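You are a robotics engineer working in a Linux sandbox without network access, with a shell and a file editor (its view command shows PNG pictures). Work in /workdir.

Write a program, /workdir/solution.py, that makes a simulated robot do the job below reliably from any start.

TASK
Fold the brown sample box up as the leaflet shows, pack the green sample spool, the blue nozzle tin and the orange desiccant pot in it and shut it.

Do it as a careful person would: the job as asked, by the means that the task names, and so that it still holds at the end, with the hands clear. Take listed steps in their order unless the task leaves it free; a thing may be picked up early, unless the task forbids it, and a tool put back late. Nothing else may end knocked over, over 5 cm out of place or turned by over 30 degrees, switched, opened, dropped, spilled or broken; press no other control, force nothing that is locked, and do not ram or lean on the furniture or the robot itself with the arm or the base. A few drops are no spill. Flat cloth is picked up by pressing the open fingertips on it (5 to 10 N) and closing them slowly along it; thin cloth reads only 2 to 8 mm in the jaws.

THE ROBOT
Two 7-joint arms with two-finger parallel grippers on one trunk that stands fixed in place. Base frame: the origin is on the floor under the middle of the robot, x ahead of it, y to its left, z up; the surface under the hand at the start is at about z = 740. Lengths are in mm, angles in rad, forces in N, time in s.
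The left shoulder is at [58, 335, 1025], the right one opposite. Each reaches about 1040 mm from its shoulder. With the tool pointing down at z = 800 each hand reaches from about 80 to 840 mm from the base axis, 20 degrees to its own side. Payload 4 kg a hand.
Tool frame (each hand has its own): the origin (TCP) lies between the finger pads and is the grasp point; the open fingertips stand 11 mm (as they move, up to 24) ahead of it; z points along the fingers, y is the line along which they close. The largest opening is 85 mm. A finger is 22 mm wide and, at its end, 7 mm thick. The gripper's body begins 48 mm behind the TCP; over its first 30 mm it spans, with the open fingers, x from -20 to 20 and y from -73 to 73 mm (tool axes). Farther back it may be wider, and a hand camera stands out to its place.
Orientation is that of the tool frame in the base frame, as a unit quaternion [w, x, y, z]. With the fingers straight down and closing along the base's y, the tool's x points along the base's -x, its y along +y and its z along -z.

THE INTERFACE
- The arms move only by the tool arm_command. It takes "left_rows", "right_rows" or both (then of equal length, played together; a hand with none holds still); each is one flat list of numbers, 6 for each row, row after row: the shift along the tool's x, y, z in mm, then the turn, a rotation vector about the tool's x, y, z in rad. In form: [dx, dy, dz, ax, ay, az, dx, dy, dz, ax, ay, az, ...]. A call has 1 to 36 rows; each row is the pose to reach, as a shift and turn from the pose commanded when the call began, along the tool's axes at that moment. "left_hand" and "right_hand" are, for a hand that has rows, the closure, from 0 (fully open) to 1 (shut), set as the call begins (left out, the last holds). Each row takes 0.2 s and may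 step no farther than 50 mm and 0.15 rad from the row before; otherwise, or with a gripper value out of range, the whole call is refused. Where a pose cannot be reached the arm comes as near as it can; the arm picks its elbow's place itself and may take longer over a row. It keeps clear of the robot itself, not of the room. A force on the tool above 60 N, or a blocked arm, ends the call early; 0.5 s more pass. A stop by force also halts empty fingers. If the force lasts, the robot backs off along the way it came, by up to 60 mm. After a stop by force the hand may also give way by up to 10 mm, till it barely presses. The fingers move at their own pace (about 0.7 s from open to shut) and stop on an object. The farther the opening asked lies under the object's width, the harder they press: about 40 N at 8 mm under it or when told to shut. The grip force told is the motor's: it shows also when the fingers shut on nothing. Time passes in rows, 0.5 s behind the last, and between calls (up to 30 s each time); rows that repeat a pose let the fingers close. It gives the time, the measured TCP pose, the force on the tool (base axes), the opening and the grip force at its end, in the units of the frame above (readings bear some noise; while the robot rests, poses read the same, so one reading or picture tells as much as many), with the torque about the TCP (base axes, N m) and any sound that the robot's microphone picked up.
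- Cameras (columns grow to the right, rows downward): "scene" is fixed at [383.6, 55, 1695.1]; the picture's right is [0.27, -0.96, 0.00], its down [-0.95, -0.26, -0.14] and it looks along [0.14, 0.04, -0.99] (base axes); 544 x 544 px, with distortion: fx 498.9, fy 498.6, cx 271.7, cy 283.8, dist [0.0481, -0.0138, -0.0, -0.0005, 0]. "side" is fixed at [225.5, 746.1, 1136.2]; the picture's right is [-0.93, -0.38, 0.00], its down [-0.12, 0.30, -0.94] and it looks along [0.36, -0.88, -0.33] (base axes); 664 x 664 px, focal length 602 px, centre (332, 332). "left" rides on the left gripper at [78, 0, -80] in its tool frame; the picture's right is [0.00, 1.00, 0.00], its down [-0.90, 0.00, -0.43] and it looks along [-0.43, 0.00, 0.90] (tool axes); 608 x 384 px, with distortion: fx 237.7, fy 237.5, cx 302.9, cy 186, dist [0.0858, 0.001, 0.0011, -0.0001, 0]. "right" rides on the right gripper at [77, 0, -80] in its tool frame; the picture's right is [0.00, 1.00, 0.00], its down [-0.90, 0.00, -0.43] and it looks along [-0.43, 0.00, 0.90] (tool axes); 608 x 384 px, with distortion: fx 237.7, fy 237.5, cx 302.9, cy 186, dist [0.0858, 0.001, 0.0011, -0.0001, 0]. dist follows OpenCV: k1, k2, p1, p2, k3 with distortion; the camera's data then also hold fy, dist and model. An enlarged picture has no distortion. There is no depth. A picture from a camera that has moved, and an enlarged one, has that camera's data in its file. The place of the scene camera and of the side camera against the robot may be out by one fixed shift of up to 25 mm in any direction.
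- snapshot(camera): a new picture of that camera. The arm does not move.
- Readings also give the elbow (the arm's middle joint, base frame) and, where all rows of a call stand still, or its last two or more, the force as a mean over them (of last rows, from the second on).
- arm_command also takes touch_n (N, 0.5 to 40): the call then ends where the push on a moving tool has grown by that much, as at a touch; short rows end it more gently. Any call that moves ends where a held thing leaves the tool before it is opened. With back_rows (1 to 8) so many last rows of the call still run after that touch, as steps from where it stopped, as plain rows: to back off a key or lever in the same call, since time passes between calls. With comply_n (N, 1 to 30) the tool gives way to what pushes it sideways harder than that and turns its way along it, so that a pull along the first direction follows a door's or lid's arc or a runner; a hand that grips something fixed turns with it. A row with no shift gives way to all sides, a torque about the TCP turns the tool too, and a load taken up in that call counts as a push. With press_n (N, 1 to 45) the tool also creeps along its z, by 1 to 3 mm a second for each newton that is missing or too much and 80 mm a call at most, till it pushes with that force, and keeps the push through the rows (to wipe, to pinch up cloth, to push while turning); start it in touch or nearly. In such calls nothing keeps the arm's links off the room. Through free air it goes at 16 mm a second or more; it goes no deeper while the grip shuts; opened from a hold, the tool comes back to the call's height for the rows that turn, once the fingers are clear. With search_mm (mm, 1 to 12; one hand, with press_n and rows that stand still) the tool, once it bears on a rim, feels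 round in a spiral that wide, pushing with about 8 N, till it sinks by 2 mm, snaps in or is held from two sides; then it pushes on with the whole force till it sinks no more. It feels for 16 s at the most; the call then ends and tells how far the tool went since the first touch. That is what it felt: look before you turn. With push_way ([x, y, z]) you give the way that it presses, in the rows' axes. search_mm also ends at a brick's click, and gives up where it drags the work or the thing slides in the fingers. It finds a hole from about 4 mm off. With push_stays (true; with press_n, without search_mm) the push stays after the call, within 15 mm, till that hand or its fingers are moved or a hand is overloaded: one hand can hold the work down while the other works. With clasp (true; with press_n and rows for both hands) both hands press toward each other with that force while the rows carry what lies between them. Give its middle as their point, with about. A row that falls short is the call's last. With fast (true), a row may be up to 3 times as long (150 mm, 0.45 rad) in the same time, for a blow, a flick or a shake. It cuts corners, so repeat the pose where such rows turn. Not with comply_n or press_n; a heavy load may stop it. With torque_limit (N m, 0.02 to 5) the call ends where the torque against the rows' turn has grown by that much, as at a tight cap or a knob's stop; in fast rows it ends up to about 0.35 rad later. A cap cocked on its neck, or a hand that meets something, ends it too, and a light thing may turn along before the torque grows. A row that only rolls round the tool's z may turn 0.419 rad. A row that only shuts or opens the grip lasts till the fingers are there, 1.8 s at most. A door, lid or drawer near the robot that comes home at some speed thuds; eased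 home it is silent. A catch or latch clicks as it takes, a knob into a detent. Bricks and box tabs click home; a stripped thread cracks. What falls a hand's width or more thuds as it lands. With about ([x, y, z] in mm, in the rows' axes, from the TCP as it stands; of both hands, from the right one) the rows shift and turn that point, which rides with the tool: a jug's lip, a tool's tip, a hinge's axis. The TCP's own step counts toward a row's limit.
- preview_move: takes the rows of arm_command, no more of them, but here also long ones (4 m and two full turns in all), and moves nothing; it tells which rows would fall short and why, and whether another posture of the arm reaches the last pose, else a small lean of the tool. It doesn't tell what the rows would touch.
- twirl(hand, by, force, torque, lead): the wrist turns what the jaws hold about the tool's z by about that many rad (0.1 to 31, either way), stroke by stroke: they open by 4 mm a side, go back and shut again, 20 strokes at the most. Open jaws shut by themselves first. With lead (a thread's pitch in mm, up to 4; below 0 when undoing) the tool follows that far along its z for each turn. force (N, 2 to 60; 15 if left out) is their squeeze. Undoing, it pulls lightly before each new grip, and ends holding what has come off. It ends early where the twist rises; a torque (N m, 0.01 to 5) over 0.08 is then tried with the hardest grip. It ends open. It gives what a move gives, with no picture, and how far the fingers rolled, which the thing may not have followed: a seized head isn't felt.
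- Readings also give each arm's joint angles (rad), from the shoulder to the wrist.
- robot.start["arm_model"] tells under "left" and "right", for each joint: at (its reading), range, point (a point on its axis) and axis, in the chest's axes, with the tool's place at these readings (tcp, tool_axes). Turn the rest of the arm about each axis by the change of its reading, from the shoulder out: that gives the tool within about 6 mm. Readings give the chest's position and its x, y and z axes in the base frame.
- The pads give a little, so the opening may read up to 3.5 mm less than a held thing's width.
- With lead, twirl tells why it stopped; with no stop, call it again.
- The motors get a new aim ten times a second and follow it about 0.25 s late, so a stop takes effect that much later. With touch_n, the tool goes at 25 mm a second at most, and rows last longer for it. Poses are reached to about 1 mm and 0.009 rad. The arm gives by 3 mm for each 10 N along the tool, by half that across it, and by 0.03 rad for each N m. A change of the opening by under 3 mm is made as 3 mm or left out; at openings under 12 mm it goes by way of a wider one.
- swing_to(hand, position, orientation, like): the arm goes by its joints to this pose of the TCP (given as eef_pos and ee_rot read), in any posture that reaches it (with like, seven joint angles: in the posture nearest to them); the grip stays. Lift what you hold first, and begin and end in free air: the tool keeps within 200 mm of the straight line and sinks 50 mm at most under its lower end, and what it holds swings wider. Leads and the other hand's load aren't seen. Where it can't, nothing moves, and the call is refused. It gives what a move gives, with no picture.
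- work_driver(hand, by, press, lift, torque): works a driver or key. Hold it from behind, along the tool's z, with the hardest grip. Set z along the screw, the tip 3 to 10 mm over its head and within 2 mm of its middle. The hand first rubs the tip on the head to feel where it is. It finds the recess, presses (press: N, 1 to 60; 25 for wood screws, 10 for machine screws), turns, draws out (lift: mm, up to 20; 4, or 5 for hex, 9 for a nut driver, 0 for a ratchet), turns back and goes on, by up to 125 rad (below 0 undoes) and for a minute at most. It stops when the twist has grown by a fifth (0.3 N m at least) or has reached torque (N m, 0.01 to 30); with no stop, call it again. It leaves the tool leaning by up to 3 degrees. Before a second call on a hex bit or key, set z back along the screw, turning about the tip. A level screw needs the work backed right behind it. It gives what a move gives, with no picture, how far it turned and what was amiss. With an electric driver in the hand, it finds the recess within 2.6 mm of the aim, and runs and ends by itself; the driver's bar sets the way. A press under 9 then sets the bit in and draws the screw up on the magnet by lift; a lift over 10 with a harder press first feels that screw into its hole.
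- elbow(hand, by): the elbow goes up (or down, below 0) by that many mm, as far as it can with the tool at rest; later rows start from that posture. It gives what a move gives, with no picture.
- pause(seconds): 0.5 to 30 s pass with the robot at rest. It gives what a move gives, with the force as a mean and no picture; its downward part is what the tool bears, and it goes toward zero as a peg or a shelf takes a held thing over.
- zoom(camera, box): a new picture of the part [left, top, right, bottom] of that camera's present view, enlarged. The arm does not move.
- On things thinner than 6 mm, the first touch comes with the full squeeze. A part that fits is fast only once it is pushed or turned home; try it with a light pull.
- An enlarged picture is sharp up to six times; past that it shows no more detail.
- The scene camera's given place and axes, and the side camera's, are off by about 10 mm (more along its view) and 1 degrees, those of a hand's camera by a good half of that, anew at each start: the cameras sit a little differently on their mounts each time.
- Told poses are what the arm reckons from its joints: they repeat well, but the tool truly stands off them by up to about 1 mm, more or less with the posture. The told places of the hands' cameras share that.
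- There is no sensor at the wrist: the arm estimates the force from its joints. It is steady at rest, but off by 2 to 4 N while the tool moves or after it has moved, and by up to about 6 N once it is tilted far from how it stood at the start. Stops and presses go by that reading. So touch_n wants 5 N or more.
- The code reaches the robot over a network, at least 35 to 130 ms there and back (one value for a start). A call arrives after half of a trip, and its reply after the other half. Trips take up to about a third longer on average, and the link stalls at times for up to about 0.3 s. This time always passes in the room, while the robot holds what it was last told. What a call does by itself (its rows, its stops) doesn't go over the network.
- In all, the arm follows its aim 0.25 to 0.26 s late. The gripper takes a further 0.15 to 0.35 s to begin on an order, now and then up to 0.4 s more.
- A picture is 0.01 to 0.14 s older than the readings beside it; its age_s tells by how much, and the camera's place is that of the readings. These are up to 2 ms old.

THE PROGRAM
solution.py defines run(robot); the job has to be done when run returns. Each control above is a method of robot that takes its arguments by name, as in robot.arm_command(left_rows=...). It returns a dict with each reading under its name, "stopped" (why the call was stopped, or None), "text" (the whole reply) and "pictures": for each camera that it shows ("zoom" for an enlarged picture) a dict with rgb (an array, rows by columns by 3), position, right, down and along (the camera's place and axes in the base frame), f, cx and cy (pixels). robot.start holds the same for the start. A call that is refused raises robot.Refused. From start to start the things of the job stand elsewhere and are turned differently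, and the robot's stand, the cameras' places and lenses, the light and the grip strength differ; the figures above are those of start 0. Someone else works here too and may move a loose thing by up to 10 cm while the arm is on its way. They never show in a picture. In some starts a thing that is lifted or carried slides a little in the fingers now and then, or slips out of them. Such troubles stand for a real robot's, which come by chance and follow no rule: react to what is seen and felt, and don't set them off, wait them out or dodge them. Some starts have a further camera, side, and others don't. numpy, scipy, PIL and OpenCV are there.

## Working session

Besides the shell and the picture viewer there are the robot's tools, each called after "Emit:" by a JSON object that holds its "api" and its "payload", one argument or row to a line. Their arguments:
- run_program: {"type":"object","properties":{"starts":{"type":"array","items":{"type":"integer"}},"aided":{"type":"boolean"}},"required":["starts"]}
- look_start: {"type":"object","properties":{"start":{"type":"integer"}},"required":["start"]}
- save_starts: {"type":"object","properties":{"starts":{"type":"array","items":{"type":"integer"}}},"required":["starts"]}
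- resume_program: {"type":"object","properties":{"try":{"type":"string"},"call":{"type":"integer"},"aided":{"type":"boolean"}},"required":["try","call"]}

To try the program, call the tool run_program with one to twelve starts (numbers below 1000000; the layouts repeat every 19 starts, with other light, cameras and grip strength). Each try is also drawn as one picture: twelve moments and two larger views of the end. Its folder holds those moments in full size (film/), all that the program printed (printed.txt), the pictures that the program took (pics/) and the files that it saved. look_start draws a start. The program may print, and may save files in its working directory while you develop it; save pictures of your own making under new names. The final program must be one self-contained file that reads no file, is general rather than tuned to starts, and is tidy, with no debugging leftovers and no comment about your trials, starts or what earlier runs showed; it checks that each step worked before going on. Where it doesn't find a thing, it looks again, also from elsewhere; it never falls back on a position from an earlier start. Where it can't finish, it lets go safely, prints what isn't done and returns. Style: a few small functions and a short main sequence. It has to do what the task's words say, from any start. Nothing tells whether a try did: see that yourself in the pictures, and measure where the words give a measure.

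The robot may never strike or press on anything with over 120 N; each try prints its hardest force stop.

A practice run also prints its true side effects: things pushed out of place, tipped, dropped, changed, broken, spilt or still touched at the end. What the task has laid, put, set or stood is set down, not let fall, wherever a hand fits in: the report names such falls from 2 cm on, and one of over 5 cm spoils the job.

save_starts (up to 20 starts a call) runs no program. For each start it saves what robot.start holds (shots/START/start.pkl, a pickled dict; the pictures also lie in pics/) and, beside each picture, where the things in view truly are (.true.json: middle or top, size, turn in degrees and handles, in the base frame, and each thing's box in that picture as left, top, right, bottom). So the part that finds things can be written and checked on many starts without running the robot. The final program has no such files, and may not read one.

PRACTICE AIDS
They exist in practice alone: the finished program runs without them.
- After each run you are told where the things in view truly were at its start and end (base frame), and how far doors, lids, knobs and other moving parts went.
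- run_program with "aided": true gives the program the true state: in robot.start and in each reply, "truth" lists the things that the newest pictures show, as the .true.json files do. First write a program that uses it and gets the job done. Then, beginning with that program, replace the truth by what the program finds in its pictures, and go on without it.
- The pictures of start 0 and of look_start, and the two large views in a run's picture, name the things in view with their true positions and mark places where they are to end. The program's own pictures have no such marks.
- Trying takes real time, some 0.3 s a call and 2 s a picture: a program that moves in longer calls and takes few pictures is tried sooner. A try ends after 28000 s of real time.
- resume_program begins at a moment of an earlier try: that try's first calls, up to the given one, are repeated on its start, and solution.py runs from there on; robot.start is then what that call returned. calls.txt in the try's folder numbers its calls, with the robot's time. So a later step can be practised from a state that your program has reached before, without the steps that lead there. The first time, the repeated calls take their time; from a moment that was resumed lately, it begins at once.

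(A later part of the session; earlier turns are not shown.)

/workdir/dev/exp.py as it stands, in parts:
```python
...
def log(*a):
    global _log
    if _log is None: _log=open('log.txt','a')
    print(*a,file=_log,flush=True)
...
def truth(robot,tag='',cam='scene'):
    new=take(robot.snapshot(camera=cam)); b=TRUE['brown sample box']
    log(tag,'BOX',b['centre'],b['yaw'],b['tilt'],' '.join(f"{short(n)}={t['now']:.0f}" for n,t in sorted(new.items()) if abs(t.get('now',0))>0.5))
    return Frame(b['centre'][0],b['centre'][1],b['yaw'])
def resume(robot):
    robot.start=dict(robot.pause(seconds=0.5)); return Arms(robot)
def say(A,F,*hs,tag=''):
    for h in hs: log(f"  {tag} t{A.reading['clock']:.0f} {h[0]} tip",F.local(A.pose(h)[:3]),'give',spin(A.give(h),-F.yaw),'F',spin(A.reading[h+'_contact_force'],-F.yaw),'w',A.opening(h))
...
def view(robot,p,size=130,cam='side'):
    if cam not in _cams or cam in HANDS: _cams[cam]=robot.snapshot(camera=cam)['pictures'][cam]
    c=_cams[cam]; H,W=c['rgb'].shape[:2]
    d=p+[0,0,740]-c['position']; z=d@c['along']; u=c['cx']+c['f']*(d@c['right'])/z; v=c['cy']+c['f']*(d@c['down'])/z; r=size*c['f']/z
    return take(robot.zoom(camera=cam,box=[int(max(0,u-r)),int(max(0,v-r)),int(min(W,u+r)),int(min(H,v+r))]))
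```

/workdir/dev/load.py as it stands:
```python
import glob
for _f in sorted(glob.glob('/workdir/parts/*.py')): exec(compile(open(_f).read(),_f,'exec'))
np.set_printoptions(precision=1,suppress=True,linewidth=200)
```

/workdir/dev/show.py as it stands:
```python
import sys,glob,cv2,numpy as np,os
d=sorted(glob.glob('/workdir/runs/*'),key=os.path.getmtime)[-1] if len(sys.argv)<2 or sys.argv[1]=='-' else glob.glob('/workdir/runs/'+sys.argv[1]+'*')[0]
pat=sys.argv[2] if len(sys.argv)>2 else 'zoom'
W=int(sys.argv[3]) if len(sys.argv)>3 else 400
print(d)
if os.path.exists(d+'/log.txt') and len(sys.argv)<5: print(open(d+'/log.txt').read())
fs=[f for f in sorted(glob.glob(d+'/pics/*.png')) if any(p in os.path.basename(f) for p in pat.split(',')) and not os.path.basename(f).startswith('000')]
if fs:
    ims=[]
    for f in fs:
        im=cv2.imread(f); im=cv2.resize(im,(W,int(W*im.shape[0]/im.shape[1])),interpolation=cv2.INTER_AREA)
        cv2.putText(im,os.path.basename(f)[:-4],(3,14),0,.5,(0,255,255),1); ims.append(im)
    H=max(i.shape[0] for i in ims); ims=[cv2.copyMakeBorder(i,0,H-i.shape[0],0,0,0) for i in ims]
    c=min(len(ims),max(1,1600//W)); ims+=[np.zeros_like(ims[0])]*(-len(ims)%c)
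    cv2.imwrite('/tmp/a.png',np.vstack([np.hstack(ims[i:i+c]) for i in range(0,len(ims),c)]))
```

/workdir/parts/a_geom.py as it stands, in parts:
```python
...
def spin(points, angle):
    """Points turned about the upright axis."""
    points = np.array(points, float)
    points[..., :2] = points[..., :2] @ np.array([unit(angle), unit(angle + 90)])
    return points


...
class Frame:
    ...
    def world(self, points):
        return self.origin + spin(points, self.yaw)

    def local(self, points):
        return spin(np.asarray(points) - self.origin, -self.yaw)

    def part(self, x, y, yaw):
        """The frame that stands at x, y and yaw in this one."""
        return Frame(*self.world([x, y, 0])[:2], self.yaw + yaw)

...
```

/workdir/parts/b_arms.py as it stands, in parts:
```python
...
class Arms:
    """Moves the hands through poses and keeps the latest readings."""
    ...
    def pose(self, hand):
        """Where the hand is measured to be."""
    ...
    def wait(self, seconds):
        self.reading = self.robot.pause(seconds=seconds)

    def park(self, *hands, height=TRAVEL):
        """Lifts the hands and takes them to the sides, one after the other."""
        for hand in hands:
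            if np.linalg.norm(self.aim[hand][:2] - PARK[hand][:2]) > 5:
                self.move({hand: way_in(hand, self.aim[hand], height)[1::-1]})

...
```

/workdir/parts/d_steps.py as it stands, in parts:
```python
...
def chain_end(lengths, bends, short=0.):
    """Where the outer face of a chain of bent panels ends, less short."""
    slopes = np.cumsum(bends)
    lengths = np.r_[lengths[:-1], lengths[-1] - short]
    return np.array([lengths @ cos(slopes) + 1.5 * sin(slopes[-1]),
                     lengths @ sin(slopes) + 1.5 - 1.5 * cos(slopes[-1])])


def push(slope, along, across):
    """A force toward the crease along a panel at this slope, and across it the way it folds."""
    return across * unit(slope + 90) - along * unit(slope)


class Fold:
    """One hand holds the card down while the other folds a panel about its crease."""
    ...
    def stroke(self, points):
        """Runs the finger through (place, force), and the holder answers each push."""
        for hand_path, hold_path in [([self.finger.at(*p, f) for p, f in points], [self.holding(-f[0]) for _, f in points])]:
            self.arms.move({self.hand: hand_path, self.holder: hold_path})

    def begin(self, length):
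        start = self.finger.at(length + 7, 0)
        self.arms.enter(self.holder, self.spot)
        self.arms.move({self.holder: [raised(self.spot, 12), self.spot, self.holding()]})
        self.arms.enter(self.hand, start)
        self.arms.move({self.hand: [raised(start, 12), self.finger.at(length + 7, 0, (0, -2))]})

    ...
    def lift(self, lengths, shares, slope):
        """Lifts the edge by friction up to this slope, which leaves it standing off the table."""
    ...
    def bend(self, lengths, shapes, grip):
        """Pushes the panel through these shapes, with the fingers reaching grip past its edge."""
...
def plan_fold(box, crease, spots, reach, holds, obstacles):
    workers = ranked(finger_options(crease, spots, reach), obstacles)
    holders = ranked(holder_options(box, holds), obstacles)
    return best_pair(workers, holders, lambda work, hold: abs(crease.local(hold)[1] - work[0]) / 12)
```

```bash
cd /workdir; python dev/show.py - zoom 320
```

```text
/workdir/runs/023_start10
 BOX [419.0, 4.0, 741.0] -88.0 0 LBE=85 LFE=84 LS=77 RBE=85 RFE=84 RS=77
1.5092897415161133 [((np.float64(4.416701747472439), 'right', (12, 0, (0, 0))), array([246.5, -14. ,   0. , 182. ,   0. ,   0. ])), ((np.float64(2.45558336845116), 'left', array([462.1,  60.5,   2.5])), array([462.1,  60.5,   2.5, -43. ,   0. ,   0. ]))]
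held BOX [419.0, 4.0, 741.0] -88.0 0 LBE=85 LFE=84 LS=77 RBE=85 RFE=84
   t141 r tip [  13.  -166.2    0.2] give [ 1.7 -7.4  0. ] F [ -0.1 -14.1   5.3] w 0.0
 BOX [419.0, 4.0, 741.0] -88.0 0 LBE=85 LFE=84 LS=77 RBE=85 RFE=84
   t142 r tip [  13.7 -164.7   14.3] give [ 2.2 -8.  -1.6] F [  0.8 -11.6   3.4] w 0.0
 BOX [420.0, 4.0, 741.0] -88.0 0 fw=5 iw=4 LBE=85 LFE=84 LS=77 RBE=85 RFE=84 top=5
   t144 r tip [  14.2 -152.8   32.2] give [ 2.  -6.6  0.6] F [ 1.8 -9.8  5.6] w 0.0
 BOX [420.0, 4.0, 741.0] -87.0 0 iw=16 LBE=85 LFE=84 LS=77 RBE=85 RFE=84 top=30
   t145 r tip [  14.1 -139.8   41.5] give [ 1.1 -4.8  3.5] F [  1.1 -10.8  10.8] w 0.0
 BOX [420.0, 4.0, 741.0] -87.0 0 iw=17 LBE=85 LFE=84 LS=77 RBE=85 RFE=84 top=51
   t149 r tip [  12.3 -173.     1.5] give [ 0.3 -0.8  0.5] F [-0.5 -0.8  1.7] w 0.0
 BOX [420.0, 4.0, 741.0] -87.0 0 iw=4 LBE=85 LFE=84 LS=77 RBE=85 RFE=84 top=25
   t151 r tip [  11.8 -146.1   33.9] give [ 0.3 -0.5  0.5] F [-1.6 -2.  -0.1] w 0.0
 BOX [420.0, 4.0, 741.0] -87.0 0 fw=9 iw=9 LBE=85 LFE=84 LS=77 RBE=85 RFE=84 top=39
   t152 r tip [ 11.9 -98.5  63.5] give [-0.1 -1.9  1.5] F [-1.  -3.5  4.7] w 0.0
 BOX [420.0, 4.0, 741.0] -87.0 0 fw=40 iw=14 LBE=85 LFE=84 LS=77 RBE=85 RFE=84 top=59
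   t154 r tip [ 11.3 -49.8  51.7] give [-1.3  2.1  5. ] F [0.5 0.9 9.5] w 0.0
 BOX [420.0, 4.0, 741.0] -87.0 0 fw=80 iw=14 LBE=85 LFE=105 LS=80 RBE=85 RFE=106 RS=80 top=75
   t155 r tip [ 11.3 -52.2  42.8] give [-1.3  2.6  9.7] F [ 2.5  1.8 19.6] w 0.0
 BOX [420.0, 4.0, 741.0] -87.0 0 fw=74 iw=11 LBE=85 LFE=102 LS=90 RBE=85 RFE=102 RS=90 top=96
held BOX [420.0, 4.0, 741.0] -87.0 0 fw=74 iw=11 LBE=85 LFE=100 LS=90 RBE=85 RFE=100 RS=90 top=96
   t164 r tip [  12.5 -101.    63.5] give [ 0.5 -0.   0.7] F [-2.6  1.2 -0.5] w 0.0
 BOX [420.0, 4.0, 741.0] -87.0 0 fw=42 iw=6 LBE=85 LFE=84 LS=79 RBE=85 RFE=84 top=59
   t165 r tip [  12.4 -110.3  100.3] give [ 0.4 -0.2  0.3] F [-2.8  2.1  0.3] w 0.0
 BOX [420.0, 4.0, 741.0] -87.0 0 fw=39 iw=5 LBE=85 LFE=84 LS=79 RBE=85 RFE=84 top=56
```

View /tmp/a.png

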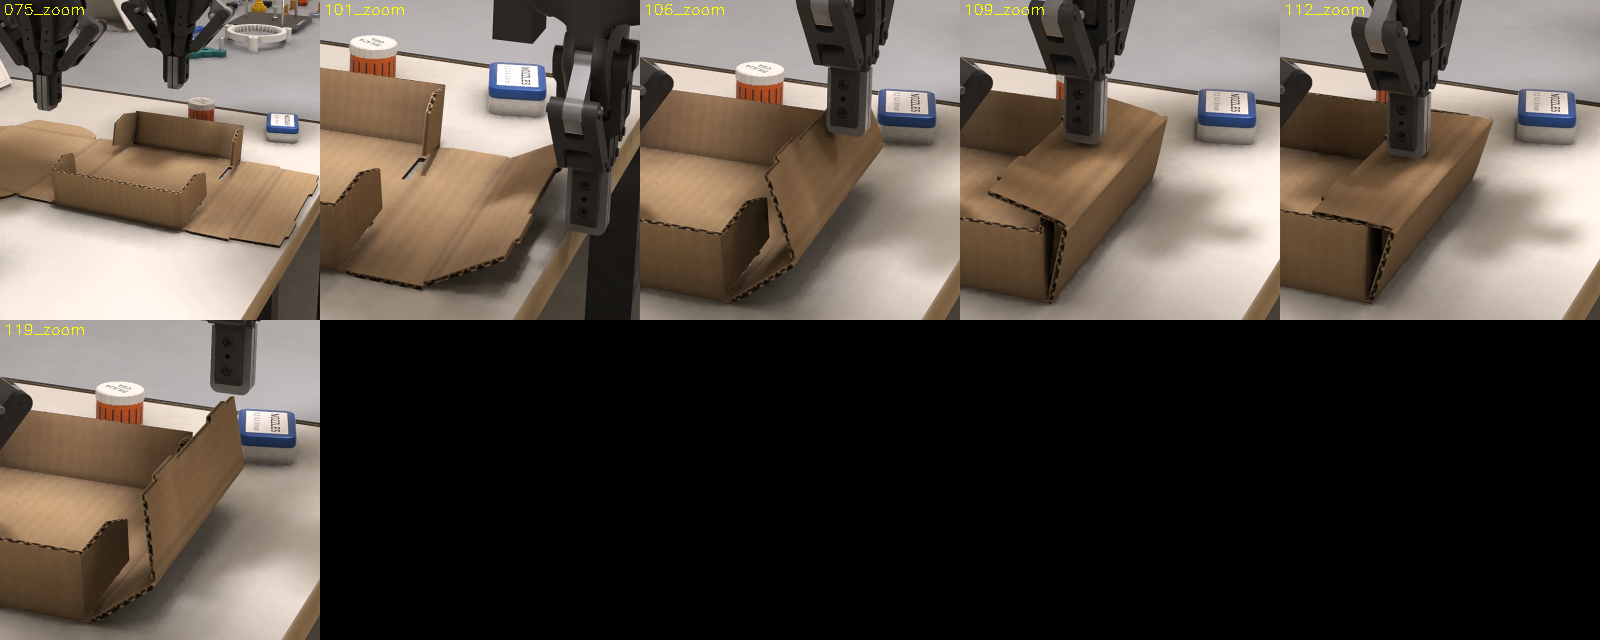

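```bash
cd /workdir; cat > solution.py <<'E'
import sys; sys.path.insert(0,'/workdir/dev')
from exp import *
def run(robot):
    A=resume(robot); A.park('left','right'); F=truth(robot)
    obs=np.array([[490,235,12,30],[339,-200,10,35],[449,-205,14,20.]])
    C=F.part(0,-69,-90)
    plan=plan_fold(F,C,(0,-12,12),[(93,0),(40,60),(-38,44),(-28,28)],[(x,y) for x in (-55,-25,0,25,55) for y in (30,45)],obs)
    log([(p[:3],p[3][0]) for p in plan])
    f=Fold(A,C,plan); f.begin(86)
    Ls=[41.1,6.8,38.1]
    f.lift(Ls,(0,.7,.3),67.5); truth(robot,'lift')
    f.bend(Ls,[(0,15,3),(0,22,5),(10,25,8),(20,27,10),(30,28,10),(40,28,10),(50,28,8)],18); say(A,F,f.hand); truth(robot,'bend')
    f.stroke([((50,55),(0,0)),((58,35),(0,0)),((58,6),(0,0))]); truth(robot,'off')
    f.stroke([((41*cos(t)+2,max(6,41*sin(t)-14)),(-5,0)) for t in (30,45,60,75,90)]+[((1.5,27),(-8,0))]); say(A,F,f.hand); truth(robot,'up')
    view(robot,F.world([0,-70,40]),90)
    A.wait(6)
    f.stroke([((20,24),(0,0)),((50,24),(0,0))]); truth(robot,'off')
    view(robot,F.world([0,-70,40]),90); log(A.aim)
E
```

```text
(no output)
```

Emit:
{"api": "resume_program", "payload": {
  "try": "012_start10",
  "call": 57,
  "aided": true
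}}

```text
start 10: the program ran to its end; ended at 161 s after 26 calls; force stops 0; side effects: kit box is still touched; picture: runs/024_start10/film.png
truly, at the start (base frame, mm): brown sample box middle [417.0, 4.0, 741.0], turned -88.0 degrees; green sample spool middle [490.0, 235.0, 752.0], turned 70.0 degrees; brown sample box inside top [419.0, 4.0, 743.0], turned -88.0 degrees; blue nozzle tin middle [339.0, -200.0, 750.0], turned 106.0 degrees; orange desiccant pot middle [449.0, -205.0, 754.0], turned -25.0 degrees; brown sample box left back ear middle [502.0, 119.0, 741.0], turned to 0.0 degrees (shut 90.0, open 0.0); brown sample box left lid wing middle [590.0, 112.0, 741.0], turned to 0.0 degrees (shut 90.0, open 0.0); brown sample box left side middle [413.0, 116.0, 741.0], turned to 0.0 degrees (shut 90.0, open 0.0); brown sample box right back ear middle [510.0, -105.0, 741.0], turned to 0.0 degrees (shut 90.0, open 0.0); brown sample box back wall middle [507.0, 7.0, 741.0], turned to -0.0 degrees (shut 90.0, open 0.0); brown sample box lid middle [591.0, 10.0, 741.0], turned to -0.0 degrees (shut 90.0, open 0.0); brown sample box right side middle [421.0, -108.0, 741.0], turned to 0.0 degrees (shut 90.0, open 0.0); brown sample box right lid wing middle [597.0, -92.0, 741.0], turned to 0.0 degrees (shut 90.0, open 0.0); brown sample box lid flap middle [671.0, 13.0, 741.0], turned to 0.0 degrees (shut 90.0, open 0.0); brown sample box right front ear middle [329.0, -111.0, 741.0], turned to -0.0 degrees (shut 90.0, open 0.0); brown sample box left front ear middle [322.0, 113.0, 741.0], turned to -0.0 degrees (shut 90.0, open 0.0)
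truly, at the end (base frame, mm): brown sample box middle [425.0, 5.0, 741.0], turned -90.0 degrees; green sample spool middle [490.0, 235.0, 752.0], turned 70.0 degrees; brown sample box inside top [427.0, 5.0, 743.0], turned -90.0 degrees; blue nozzle tin middle [339.0, -200.0, 750.0], turned 106.0 degrees; orange desiccant pot middle [449.0, -205.0, 754.0], turned -25.0 degrees; brown sample box right back ear middle [492.0, -68.0, 766.0], turned to 84.8 degrees (shut 90.0, open 0.0); brown sample box inner wall middle [322.0, 6.0, 789.0], turned to 2.1 degrees (shut 90.0, open 0.0); brown sample box wall top middle [320.0, 6.0, 766.0], turned to 60.9 degrees (shut 90.0, open 0.0); brown sample box right side middle [424.0, -90.0, 762.0], turned to 79.3 degrees (shut 90.0, open 0.0); brown sample box front wall middle [338.0, 6.0, 752.0], turned to 29.9 degrees (shut 90.0, open 0.0); brown sample box back wall middle [515.0, 5.0, 741.0], turned to 0.4 degrees (shut 90.0, open 0.0); brown sample box right front ear middle [356.0, -64.0, 766.0], turned to 84.1 degrees (shut 90.0, open 0.0); brown sample box left front ear middle [357.0, 76.0, 766.0], turned to 84.1 degrees (shut 90.0, open 0.0); brown sample box left back ear middle [493.0, 77.0, 766.0], turned to 84.8 degrees (shut 90.0, open 0.0); brown sample box right lid wing middle [601.0, -98.0, 742.0], turned to 0.0 degrees (shut 90.0, open 0.0); brown sample box lid middle [599.0, 4.0, 742.0], turned to -0.2 degrees (shut 90.0, open 0.0)
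truly, parts that move: brown sample box left back ear turns from 90 (shut) to 0 (open) degrees: 0 at the start, 0 to 84.9 on the way, 84.8 at the end; brown sample box left lid wing turns from 90 (shut) to 0 (open) degrees: 0 at the start, 0 to 0 on the way, 0 at the end; brown sample box left side turns from 90 (shut) to 0 (open) degrees: 0 at the start, 0 to 82.9 on the way, 82.9 at the end; brown sample box right back ear turns from 90 (shut) to 0 (open) degrees: 0 at the start, 0 to 84.9 on the way, 84.8 at the end; brown sample box back wall turns from 90 (shut) to 0 (open) degrees: -0 at the start, -0 to 0.4 on the way, 0.4 at the end; brown sample box lid turns from 90 (shut) to 0 (open) degrees: -0 at the start, -0.2 to -0 on the way, -0.2 at the end; brown sample box right side turns from 90 (shut) to 0 (open) degrees: 0 at the start, 0 to 82.9 on the way, 79.3 at the end; brown sample box right lid wing turns from 90 (shut) to 0 (open) degrees: 0 at the start, 0 to 0 on the way, 0 at the end
```

```bash
cd /workdir; python dev/show.py - zoom 400; tail -2 runs/024*/calls.txt
```

```text
/workdir/runs/024_start10
 BOX [419.0, 4.0, 741.0] -88.0 0 LBE=85 LFE=84 LS=77 RBE=85 RFE=84 RS=77
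[((np.float64(3.805873939911349), 'left', (0, 0, (0, 0))), array([ 246.1,   -2. ,    0. , -178. ,    0. ,    0. ])), ((np.float64(6.0846165574236295), 'right', array([465.9, -49.4,   4.4])), array([465.9, -49.4,   4.4,   2. ,  10. ,   0.3]))]
lift BOX [420.0, 5.0, 741.0] -89.0 0 iw=6 LBE=85 LFE=84 RBE=85 RFE=84 RS=77 top=22
   t148 l tip [  -0.2 -109.6   61.4] give [-0.4 -0.4  1.4] F [ 0.5 -3.1  2.4] w 0.0
bend BOX [420.0, 5.0, 741.0] -89.0 0 fw=39 iw=15 LBE=85 LFE=84 RBE=85 RFE=84 RS=77 top=44
off BOX [420.0, 5.0, 741.0] -89.0 0 fw=6 iw=16 LBE=85 LFE=84 RBE=85 RFE=84 RS=77 top=45
   t152 l tip [ -0.  -81.3  40.8] give [-0.4 -5.8 12.8] F [ -6.4 -14.6  30.7] w 0.0
up BOX [425.0, 6.0, 741.0] -90.0 0 fw=69 iw=-4 LBE=85 LFE=139 LS=83 RBE=85 RFE=139 RS=83 top=107
off BOX [425.0, 5.0, 741.0] -90.0 0 fw=30 iw=2 LBE=85 LFE=84 RBE=85 RFE=84 RS=79 top=61
{'left': array([ 289. ,   -0.5,   24. , -178. ,    0. ,    0. ]), 'right': array([459.5, -53.4, -15. ,   2. ,  10. ,   0.3])}

82 160.7 s snapshot
83 160.8 s zoom
```

View /tmp/a.png

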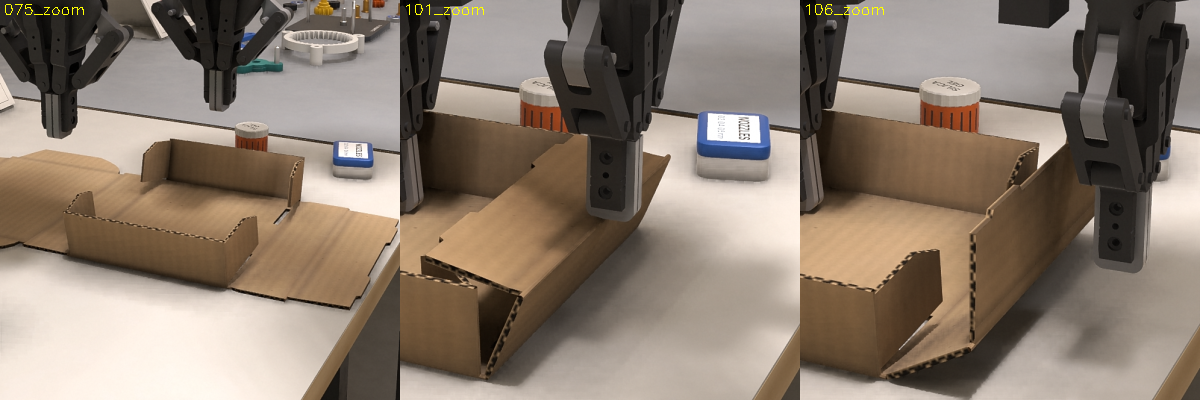

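```bash
cd /workdir
cat > solution.py <<'E'
import sys; sys.path.insert(0,'/workdir/dev')
from exp import *
def run(robot):
    A=resume(robot); A.park('left','right'); F=truth(robot)
    obs=np.array([[490,235,12,30],[339,-200,10,35],[449,-205,14,20.]])
    C=F.part(0,-69,-90)
    plan=plan_fold(F,C,(0,-12,12),[(93,0),(40,60),(-38,44),(-28,28)],[(x,y) for x in (-55,-25,0,25,55) for y in (30,45)],obs)
    log([(p[:3],p[3][0]) for p in plan])
    f=Fold(A,C,plan); f.begin(86)
    Ls=[41.1,6.8,38.1]
    f.lift(Ls,(0,.7,.3),60); truth(robot,'lift')
    f.bend(Ls,[(0,15,3),(0,24,6),(8,32,10),(20,38,13),(30,40,13),(40,40,13),(50,40,13)],16); say(A,F,f.hand); truth(robot,'bend')
    f.bend(Ls,[(60,38,12),(70,36,12),(80,34,10),(92,32,8)],16); say(A,F,f.hand); truth(robot,'bend')
    view(robot,F.world([0,-70,40]),90)
    A.wait(6); truth(robot,'held')
    f.stroke([(chain_end(Ls,(a,30,6),16),(0,0)) for a in (75,60,45)]+[((60,50),(0,0))]); truth(robot,'off')
    view(robot,F.world([0,-70,40]),90); log(A.aim)
E
```

```text
(no output)
```

Emit:
{"api": "resume_program", "payload": {
  "try": "012_start10",
  "call": 57,
  "aided": true
}}

```text
start 10: the program ran to its end; ended at 159 s after 25 calls; force stops 0; side effects: kit box is still touched; picture: runs/025_start10/film.png
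truly, at the start (base frame, mm): brown sample box middle [417.0, 4.0, 741.0], turned -88.0 degrees; green sample spool middle [490.0, 235.0, 752.0], turned 70.0 degrees; brown sample box inside top [419.0, 4.0, 743.0], turned -88.0 degrees; blue nozzle tin middle [339.0, -200.0, 750.0], turned 106.0 degrees; orange desiccant pot middle [449.0, -205.0, 754.0], turned -25.0 degrees; brown sample box left back ear middle [502.0, 119.0, 741.0], turned to 0.0 degrees (shut 90.0, open 0.0); brown sample box left lid wing middle [590.0, 112.0, 741.0], turned to 0.0 degrees (shut 90.0, open 0.0); brown sample box left side middle [413.0, 116.0, 741.0], turned to 0.0 degrees (shut 90.0, open 0.0); brown sample box right back ear middle [510.0, -105.0, 741.0], turned to 0.0 degrees (shut 90.0, open 0.0); brown sample box back wall middle [507.0, 7.0, 741.0], turned to -0.0 degrees (shut 90.0, open 0.0); brown sample box lid middle [591.0, 10.0, 741.0], turned to -0.0 degrees (shut 90.0, open 0.0); brown sample box right side middle [421.0, -108.0, 741.0], turned to 0.0 degrees (shut 90.0, open 0.0); brown sample box right lid wing middle [597.0, -92.0, 741.0], turned to 0.0 degrees (shut 90.0, open 0.0); brown sample box lid flap middle [671.0, 13.0, 741.0], turned to 0.0 degrees (shut 90.0, open 0.0); brown sample box right front ear middle [329.0, -111.0, 741.0], turned to -0.0 degrees (shut 90.0, open 0.0); brown sample box left front ear middle [322.0, 113.0, 741.0], turned to -0.0 degrees (shut 90.0, open 0.0)
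truly, at the end (base frame, mm): brown sample box middle [419.0, 5.0, 741.0], turned -88.0 degrees; green sample spool middle [490.0, 235.0, 752.0], turned 70.0 degrees; brown sample box inside top [421.0, 5.0, 743.0], turned -88.0 degrees; blue nozzle tin middle [339.0, -200.0, 750.0], turned 106.0 degrees; orange desiccant pot middle [449.0, -205.0, 754.0], turned -25.0 degrees; brown sample box right back ear middle [489.0, -67.0, 766.0], turned to 84.9 degrees (shut 90.0, open 0.0); brown sample box right side middle [422.0, -91.0, 762.0], turned to 77.4 degrees (shut 90.0, open 0.0); brown sample box inner wall middle [282.0, 1.0, 742.0], turned to -0.3 degrees (shut 90.0, open 0.0); brown sample box back wall middle [509.0, 7.0, 741.0], turned to 0.4 degrees (shut 90.0, open 0.0); brown sample box wall top middle [306.0, 1.0, 742.0], turned to -0.5 degrees (shut 90.0, open 0.0); brown sample box front wall middle [329.0, 2.0, 742.0], turned to 0.4 degrees (shut 90.0, open 0.0); brown sample box right front ear middle [353.0, -68.0, 767.0], turned to 84.0 degrees (shut 90.0, open 0.0); brown sample box left front ear middle [349.0, 74.0, 767.0], turned to 84.1 degrees (shut 90.0, open 0.0); brown sample box left back ear middle [485.0, 80.0, 766.0], turned to 84.9 degrees (shut 90.0, open 0.0); brown sample box right lid wing middle [599.0, -93.0, 742.0], turned to 0.0 degrees (shut 90.0, open 0.0); brown sample box lid middle [593.0, 10.0, 742.0], turned to -0.2 degrees (shut 90.0, open 0.0)
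truly, parts that move: brown sample box left back ear turns from 90 (shut) to 0 (open) degrees: 0 at the start, 0 to 84.9 on the way, 84.9 at the end; brown sample box left lid wing turns from 90 (shut) to 0 (open) degrees: 0 at the start, 0 to 0 on the way, 0 at the end; brown sample box left side turns from 90 (shut) to 0 (open) degrees: 0 at the start, 0 to 77.4 on the way, 77.4 at the end; brown sample box right back ear turns from 90 (shut) to 0 (open) degrees: 0 at the start, 0 to 84.9 on the way, 84.9 at the end; brown sample box back wall turns from 90 (shut) to 0 (open) degrees: -0 at the start, -0 to 0.4 on the way, 0.4 at the end; brown sample box lid turns from 90 (shut) to 0 (open) degrees: -0 at the start, -0.2 to -0 on the way, -0.2 at the end; brown sample box right side turns from 90 (shut) to 0 (open) degrees: 0 at the start, 0 to 77.4 on the way, 77.4 at the end; brown sample box right lid wing turns from 90 (shut) to 0 (open) degrees: 0 at the start, 0 to 0 on the way, 0 at the end
```

```bash
cd /workdir; python dev/show.py - zoom 400; tail -2 runs/025*/calls.txt
```

```text
/workdir/runs/025_start10
 BOX [419.0, 4.0, 741.0] -88.0 0 LBE=85 LFE=84 LS=77 RBE=85 RFE=84 RS=77
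[((np.float64(3.805873939911349), 'left', (0, 0, (0, 0))), array([ 246.1,   -2. ,    0. , -178. ,    0. ,    0. ])), ((np.float64(6.0846165574236295), 'right', array([465.9, -49.4,   4.4])), array([465.9, -49.4,   4.4,   2. ,  10. ,   0.3]))]
lift BOX [419.0, 5.0, 741.0] -88.0 0 LBE=85 LFE=84 RBE=85 RFE=84 RS=77
   t148 l tip [   0.3 -101.4   62.4] give [ 0.2 -0.9  0.8] F [0.4 0.4 1.6] w 0.0
bend BOX [419.0, 5.0, 741.0] -88.0 0 LBE=85 LFE=84 RBE=85 RFE=84 RS=77
   t150 l tip [ -0.3 -59.5  65. ] give [-0.   0.1  0.4] F [0.6 1.9 2.9] w 0.0
bend BOX [419.0, 5.0, 741.0] -88.0 0 LBE=85 LFE=84 LS=77 RBE=85 RFE=84 RS=77
held BOX [419.0, 5.0, 741.0] -88.0 0 LBE=85 LFE=84 LS=77 RBE=85 RFE=84 RS=77
off BOX [419.0, 5.0, 741.0] -88.0 0 LBE=85 LFE=84 RBE=85 RFE=84 RS=77
{'left': array([ 278.7,   -0.9,   50. , -178. ,    0. ,    0. ]), 'right': array([459.5, -53.4, -15. ,   2. ,  10. ,   0.3])}

81 158.8 s snapshot
82 158.9 s zoom
```

View /tmp/a.png

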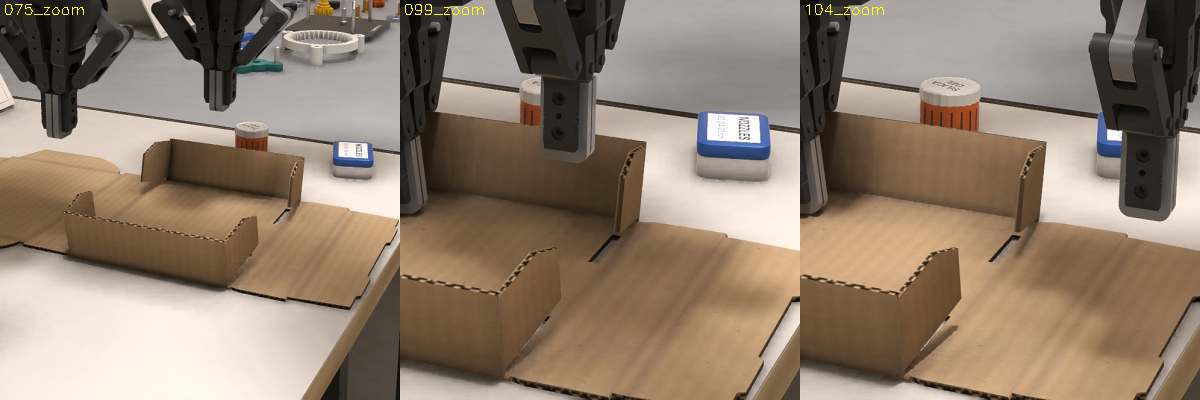

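```bash
cd /workdir; cat > solution.py <<'E'
import sys; sys.path.insert(0,'/workdir/dev')
from exp import *
def run(robot):
    A=resume(robot); A.park('left','right'); F=truth(robot)
    obs=np.array([[490,235,12,30],[339,-200,10,35],[449,-205,14,20.]])
    C=F.part(0,-69,-90)
    plan=plan_fold(F,C,(0,-12,12),[(93,0),(40,60),(-38,44),(-28,28)],[(x,y) for x in (-55,-25,0,25,55) for y in (30,45)],obs)
    f=Fold(A,C,plan); f.begin(86); say(A,F,f.hand,tag='begin'); view(robot,F.world([0,-160,5]),35)
    Ls=[41.1,6.8,38.1]
    st=f.stroke; n=[0]
    def stroke(p):
        for i in range(0,len(p),2):
            st(p[i:i+2]); say(A,F,f.hand); n[0]+=1
            if n[0]<4: view(robot,F.world([0,-160,5]),35)
    f.stroke=stroke
    f.lift(Ls,(0,.7,.3),60); truth(robot,'lift')
E
```

```text
(no output)
```

Emit:
{"api": "resume_program", "payload": {
  "try": "012_start10",
  "call": 57,
  "aided": true
}}

```text
start 10: the program ran to its end; ended at 151 s after 24 calls; force stops 0; side effects: kit box is still touched; picture: runs/026_start10/film.png
truly, at the start (base frame, mm): brown sample box middle [417.0, 4.0, 741.0], turned -88.0 degrees; green sample spool middle [490.0, 235.0, 752.0], turned 70.0 degrees; brown sample box inside top [419.0, 4.0, 743.0], turned -88.0 degrees; blue nozzle tin middle [339.0, -200.0, 750.0], turned 106.0 degrees; orange desiccant pot middle [449.0, -205.0, 754.0], turned -25.0 degrees; brown sample box left back ear middle [502.0, 119.0, 741.0], turned to 0.0 degrees (shut 90.0, open 0.0); brown sample box left lid wing middle [590.0, 112.0, 741.0], turned to 0.0 degrees (shut 90.0, open 0.0); brown sample box left side middle [413.0, 116.0, 741.0], turned to 0.0 degrees (shut 90.0, open 0.0); brown sample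 box right back ear middle [510.0, -105.0, 741.0], turned to 0.0 degrees (shut 90.0, open 0.0); brown sample box back wall middle [507.0, 7.0, 741.0], turned to -0.0 degrees (shut 90.0, open 0.0); brown sample box lid middle [591.0, 10.0, 741.0], turned to -0.0 degrees (shut 90.0, open 0.0); brown sample box right side middle [421.0, -108.0, 741.0], turned to 0.0 degrees (shut 90.0, open 0.0); brown sample box right lid wing middle [597.0, -92.0, 741.0], turned to 0.0 degrees (shut 90.0, open 0.0); brown sample box lid flap middle [671.0, 13.0, 741.0], turned to 0.0 degrees (shut 90.0, open 0.0); brown sample box right front ear middle [329.0, -111.0, 741.0], turned to -0.0 degrees (shut 90.0, open 0.0); brown sample box left front ear middle [322.0, 113.0, 741.0], turned to -0.0 degrees (shut 90.0, open 0.0)
truly, at the end (base frame, mm): brown sample box middle [420.0, 5.0, 741.0], turned -89.0 degrees; green sample spool middle [490.0, 235.0, 752.0], turned 70.0 degrees; brown sample box inside top [422.0, 5.0, 743.0], turned -89.0 degrees; blue nozzle tin middle [339.0, -200.0, 750.0], turned 106.0 degrees; orange desiccant pot middle [449.0, -205.0, 754.0], turned -25.0 degrees; brown sample box right back ear middle [490.0, -67.0, 766.0], turned to 84.9 degrees (shut 90.0, open 0.0); brown sample box inner wall middle [284.0, 1.0, 751.0], turned to 3.4 degrees (shut 90.0, open 0.0); brown sample box right side middle [422.0, -91.0, 762.0], turned to 77.4 degrees (shut 90.0, open 0.0); brown sample box wall top middle [306.0, 2.0, 743.0], turned to 17.7 degrees (shut 90.0, open 0.0); brown sample box back wall middle [510.0, 7.0, 741.0], turned to 0.4 degrees (shut 90.0, open 0.0); brown sample box front wall middle [330.0, 2.0, 742.0], turned to -0.0 degrees (shut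 90.0, open 0.0); brown sample box right front ear middle [353.0, -68.0, 767.0], turned to 84.0 degrees (shut 90.0, open 0.0); brown sample box left front ear middle [350.0, 74.0, 767.0], turned to 84.1 degrees (shut 90.0, open 0.0); brown sample box left back ear middle [486.0, 80.0, 766.0], turned to 84.9 degrees (shut 90.0, open 0.0); brown sample box right lid wing middle [599.0, -93.0, 742.0], turned to 0.0 degrees (shut 90.0, open 0.0); brown sample box lid middle [594.0, 9.0, 742.0], turned to -0.2 degrees (shut 90.0, open 0.0)
truly, parts that move: brown sample box left back ear turns from 90 (shut) to 0 (open) degrees: 0 at the start, 0 to 84.9 on the way, 84.9 at the end; brown sample box left lid wing turns from 90 (shut) to 0 (open) degrees: 0 at the start, 0 to 0 on the way, 0 at the end; brown sample box left side turns from 90 (shut) to 0 (open) degrees: 0 at the start, 0 to 77.4 on the way, 77.4 at the end; brown sample box right back ear turns from 90 (shut) to 0 (open) degrees: 0 at the start, 0 to 84.9 on the way, 84.9 at the end; brown sample box back wall turns from 90 (shut) to 0 (open) degrees: -0 at the start, -0 to 0.4 on the way, 0.4 at the end; brown sample box lid turns from 90 (shut) to 0 (open) degrees: -0 at the start, -0.2 to -0 on the way, -0.2 at the end; brown sample box right side turns from 90 (shut) to 0 (open) degrees: 0 at the start, 0 to 77.4 on the way, 77.4 at the end; brown sample box right lid wing turns from 90 (shut) to 0 (open) degrees: 0 at the start, 0 to 0 on the way, 0 at the end
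```

```bash
cd /workdir; python dev/show.py - zoom 320
```

```text
/workdir/runs/026_start10
 BOX [419.0, 4.0, 741.0] -88.0 0 LBE=85 LFE=84 LS=77 RBE=85 RFE=84 RS=77
  begin t139 l tip [   1.  -173.7    1.2] give [ 1.4 -0.5  2.1] F [ 0.3 -0.   1.7] w 0.0
   t141 l tip [   0.2 -166.3    0.6] give [-0.3 -7.5  0.6] F [ -0.8 -11.1   2.6] w 0.0
   t142 l tip [  -0.3 -165.9    5.5] give [-0.8 -6.8 -0. ] F [ -1.3 -10.9   1.3] w 0.0
   t143 l tip [  -0.6 -163.9   17.5] give [-0.9 -7.3  1.2] F [  0.8 -11.2   2. ] w 0.0
   t144 l tip [  -0.7 -160.1   26.6] give [-0.8 -8.3  1.2] F [  1.3 -13.7   4. ] w 0.0
   t145 l tip [  -0.9 -150.9   34.6] give [-0.4 -5.3  2.2] F [-0.3 -9.1  6.2] w 0.0
   t146 l tip [  -0.9 -146.9   37.9] give [-0.1 -4.9  2.7] F [-0.8 -7.1  6.5] w 0.0
   t150 l tip [   0.3 -172.5   28.9] give [ 0.3 -0.2  2.1] F [0.3 1.5 0.3] w 0.0
   t150 l tip [   0.7 -172.5    2.1] give [ 0.7 -0.2  1.1] F [0.7 1.6 1.1] w 0.0
lift BOX [420.0, 5.0, 741.0] -89.0 0 iw=3 LBE=85 LFE=84 RBE=85 RFE=84 RS=77 top=18
```

View /tmp/a.png

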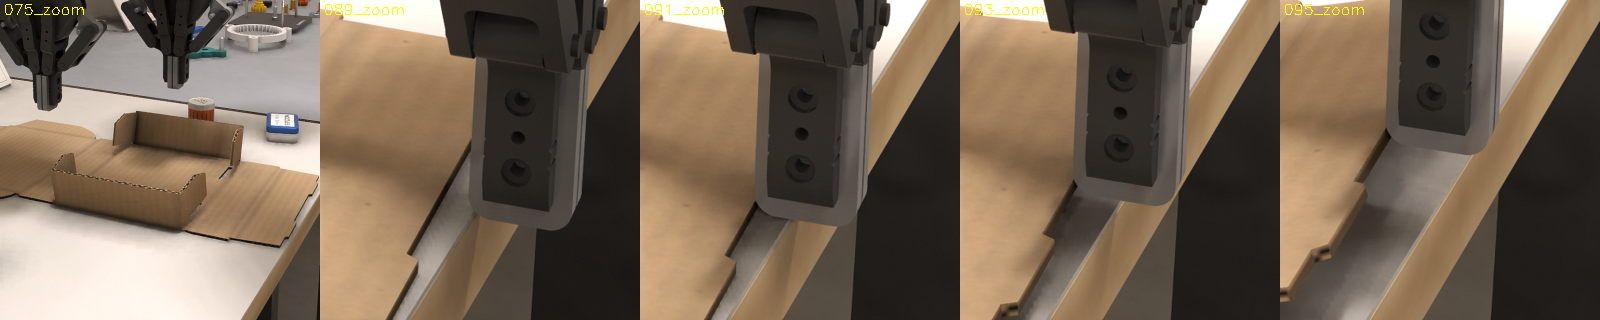

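```bash
cd /workdir; cat > solution.py <<'E'
import sys; sys.path.insert(0,'/workdir/dev')
from exp import *
def run(robot):
    A=Arms(robot); A.park('left','right',height=200); F=truth(robot)
    obs=np.array([[490,235,12,30],[339,-200,10,35],[449,-205,14,20.]])
    for name,C,L,holds in (('left side',F.part(-91.5,0,180),41.3,[(40,y) for y in (-30,0,30)]),('lid flap',F.part(0,238,90),32.3,[(x,150) for x in (-50,0,50)])):
        plan=plan_fold(F,C,(0,-30,30),[(L+7,0),(L,20)],holds,obs); log([p[:3] for p in plan])
        f=Fold(A,C,plan); f.begin(L); h=f.hand
        for lean,z0,dn,N in [(0,0,2,11),(0,0,5,11),(0,1,0,11),(0,1.5,0,11),(0,2,0,11),(0,2.5,0,11),(0,0,5,7),(0,0,5,5),(-4,0,5,11),(-8,0,5,11),(-14,0,5,11),(-20,0,5,11),(3,0,5,11)]:
            f.finger.lean=(lean,0)
            f.stroke([((L+6,8),(0,0)),((L+6,z0),(0,-dn))]); z1=A.pose(h)[2]
            f.stroke([((L,z0),(0,-dn)),((L,z0),(-N,-dn)),((L,z0),(-N,-dn))]); p=C.local(A.pose(h)[:3]); Fo=spin(A.reading[h+'_contact_force'],-C.yaw)
            f.stroke([(chain_end([L],[s])+[0,z0],push(s,N,a)) for s,a in ((0,0),(4,1),(9,2),(14,2.5))]); z3=A.pose(h)[2]
            T=view(robot,C.world([L,0,0]),90,'scene'); a=T.get(name,{}).get('now')
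            log(name,(lean,z0,dn,N),f'z {z1:.1f} touch',p,'F',Fo,f'up {z3:.1f}','angle',a, 'edge z',None if a is None else round(L*sin(a),1))
            f.stroke([((L+6,10),(0,0))])
        A.park('left','right'); F=truth(robot)
E
```

```text
(no output)
```

Emit:
{"api": "run_program", "payload": {
  "starts": [10],
  "aided": true
}}

```text
start 10: the program crashed; ended at 78 s after 66 calls; force stops 0; side effects: kit box is still touched; picture: runs/027_start10/film.png
truly, at the start (base frame, mm): brown sample box middle [417.0, 4.0, 741.0], turned -88.0 degrees; green sample spool middle [490.0, 235.0, 752.0], turned 70.0 degrees; brown sample box inside top [419.0, 4.0, 743.0], turned -88.0 degrees; blue nozzle tin middle [339.0, -200.0, 750.0], turned 106.0 degrees; orange desiccant pot middle [449.0, -205.0, 754.0], turned -25.0 degrees; brown sample box left back ear middle [502.0, 119.0, 741.0], turned to 0.0 degrees (shut 90.0, open 0.0); brown sample box left lid wing middle [590.0, 112.0, 741.0], turned to 0.0 degrees (shut 90.0, open 0.0); brown sample box left side middle [413.0, 116.0, 741.0], turned to 0.0 degrees (shut 90.0, open 0.0); brown sample box right back ear middle [510.0, -105.0, 741.0], turned to 0.0 degrees (shut 90.0, open 0.0); brown sample box back wall middle [507.0, 7.0, 741.0], turned to -0.0 degrees (shut 90.0, open 0.0); brown sample box lid middle [591.0, 10.0, 741.0], turned to -0.0 degrees (shut 90.0, open 0.0); brown sample box right side middle [421.0, -108.0, 741.0], turned to 0.0 degrees (shut 90.0, open 0.0); brown sample box right lid wing middle [597.0, -92.0, 741.0], turned to 0.0 degrees (shut 90.0, open 0.0); brown sample box lid flap middle [671.0, 13.0, 741.0], turned to 0.0 degrees (shut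 90.0, open 0.0); brown sample box right front ear middle [329.0, -111.0, 741.0], turned to -0.0 degrees (shut 90.0, open 0.0); brown sample box left front ear middle [322.0, 113.0, 741.0], turned to -0.0 degrees (shut 90.0, open 0.0)
truly, at the end (base frame, mm): brown sample box middle [417.0, 4.0, 741.0], turned -88.0 degrees; green sample spool middle [490.0, 235.0, 752.0], turned 70.0 degrees; brown sample box inside top [418.0, 5.0, 743.0], turned -88.0 degrees; blue nozzle tin middle [339.0, -200.0, 750.0], turned 106.0 degrees; orange desiccant pot middle [449.0, -205.0, 754.0], turned -25.0 degrees; brown sample box left side middle [413.0, 117.0, 741.0], turned to 0.0 degrees (shut 90.0, open 0.0); brown sample box right side middle [421.0, -108.0, 741.0], turned to 0.1 degrees (shut 90.0, open 0.0); brown sample box left back ear middle [502.0, 119.0, 742.0], turned to 0.1 degrees (shut 90.0, open 0.0); brown sample box left front ear middle [321.0, 113.0, 742.0], turned to -0.0 degrees (shut 90.0, open 0.0); brown sample box back wall middle [506.0, 8.0, 741.0], turned to 0.1 degrees (shut 90.0, open 0.0); brown sample box front wall middle [327.0, 1.0, 742.0], turned to 0.0 degrees (shut 90.0, open 0.0); brown sample box right back ear middle [510.0, -104.0, 742.0], turned to 0.1 degrees (shut 90.0, open 0.0); brown sample box right front ear middle [329.0, -111.0, 742.0], turned to 0.0 degrees (shut 90.0, open 0.0); brown sample box wall top middle [303.0, 0.0, 742.0], turned to -0.0 degrees (shut 90.0, open 0.0); brown sample box inner wall middle [280.0, 0.0, 742.0], turned to -0.0 degrees (shut 90.0, open 0.0); brown sample box lid middle [591.0, 11.0, 742.0], turned to -0.1 degrees (shut 90.0, open 0.0)
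truly, parts that move: brown sample box left back ear turns from 90 (shut) to 0 (open) degrees: 0 at the start, 0 to 0.1 on the way, 0.1 at the end; brown sample box left lid wing turns from 90 (shut) to 0 (open) degrees: 0 at the start, 0 to 0 on the way, 0 at the end; brown sample box left side turns from 90 (shut) to 0 (open) degrees: 0 at the start, 0 to 13.5 on the way, 0 at the end; brown sample box right back ear turns from 90 (shut) to 0 (open) degrees: 0 at the start, 0 to 0.1 on the way, 0.1 at the end; brown sample box back wall turns from 90 (shut) to 0 (open) degrees: -0 at the start, -0 to 0.1 on the way, 0.1 at the end; brown sample box lid turns from 90 (shut) to 0 (open) degrees: -0 at the start, -0.1 to -0 on the way, -0.1 at the end; brown sample box right side turns from 90 (shut) to 0 (open) degrees: 0 at the start, 0 to 0.1 on the way, 0.1 at the end; brown sample box right lid wing turns from 90 (shut) to 0 (open) degrees: 0 at the start, 0 to 0 on the way, 0 at the end
Traceback (most recent call last):
  File "solution.py", line 12, in run
    f.stroke([((L,z0),(0,-dn)),((L,z0),(-N,-dn)),((L,z0),(-N,-dn))]); p=C.local(A.pose(h)[:3]); Fo=spin(A.reading[h+'_contact_force'],-C.yaw)
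    ~~~~~~~~^^^^^^^^^^^^^^^^^^^^^^^^^^^^^^^^^^^^^^^^^^^^^^^^^^^^^^^^
  File "/workdir/parts/d_steps.py", line 49, in stroke
    self.arms.move({self.hand: hand_path, self.holder: hold_path})
    ~~~~~~~~~~~~~~^^^^^^^^^^^^^^^^^^^^^^^^^^^^^^^^^^^^^^^^^^^^^^^^
  File "/workdir/parts/b_arms.py", line 123, in move
    raise Trouble(self.reading['stopped'] or 'a pose is out of reach')
load.Trouble: a pose is out of reach
```

```bash
cd /workdir; cat runs/027*/log.txt
```

```text
 BOX [417.0, 4.0, 741.0] -88.0 0 
[(np.float64(2.098192949384899), 'left', (0, 180, (0, 0))), (np.float64(2.5807140245974454), 'right', array([418.4, -36. ,   2.5]))]
left side (0, 0, 2, 11) z -0.2 touch [51.8  0.6 -0.1] F [11.3 -0.9  4.8] up 8.8 angle 12.4 edge z 8.9
left side (0, 0, 5, 11) z -0.3 touch [51.8  0.2 -0.1] F [10.9 -2.2  6.6] up 8.5 angle 12.0 edge z 8.6
left side (0, 1, 0, 11) z 1.1 touch [51.9  0.2  1.5] F [11.  -1.3  1.1] up 11.7 angle 0.7 edge z 0.5
left side (0, 1.5, 0, 11) z 2.0 touch [51.8 -0.2  1.6] F [12.5 -0.7  2.3] up 12.5 angle 1.3 edge z 0.9
left side (0, 2, 0, 11) z 2.0 touch [52. -0.  2.] F [12.2 -0.2  0.8] up 13.6 angle 1.3 edge z 0.9
left side (0, 2.5, 0, 11) z 2.7 touch [52.1 -0.3  2.5] F [13.4 -1.9  2. ] up 14.0 angle 1.0 edge z 0.7
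left side (0, 0, 5, 7) z -0.1 touch [52.3 -0.1 -0.2] F [ 7.9 -1.9  8.2] up 8.8 angle 13.5 edge z 9.6
left side (0, 0, 5, 5) z -0.2 touch [52.5 -0.2 -0.2] F [6.9 0.7 6.6] up 10.9 angle 0.3 edge z 0.2
left side (-4, 0, 5, 11) z 0.6 touch [52.4 -0.   0.6] F [12.5 -0.4  7.1] up 9.1 angle 12.0 edge z 8.6
left side (-8, 0, 5, 11) z 1.1 touch [52.7 -0.1  1.4] F [11.4 -1.4  5. ] up 10.3 angle 12.3 edge z 8.8
left side (-14, 0, 5, 11) z 2.3 touch [52.7 -0.5  2.6] F [10.1 -0.5  5.2] up 11.7 angle 13.2 edge z 9.4
```

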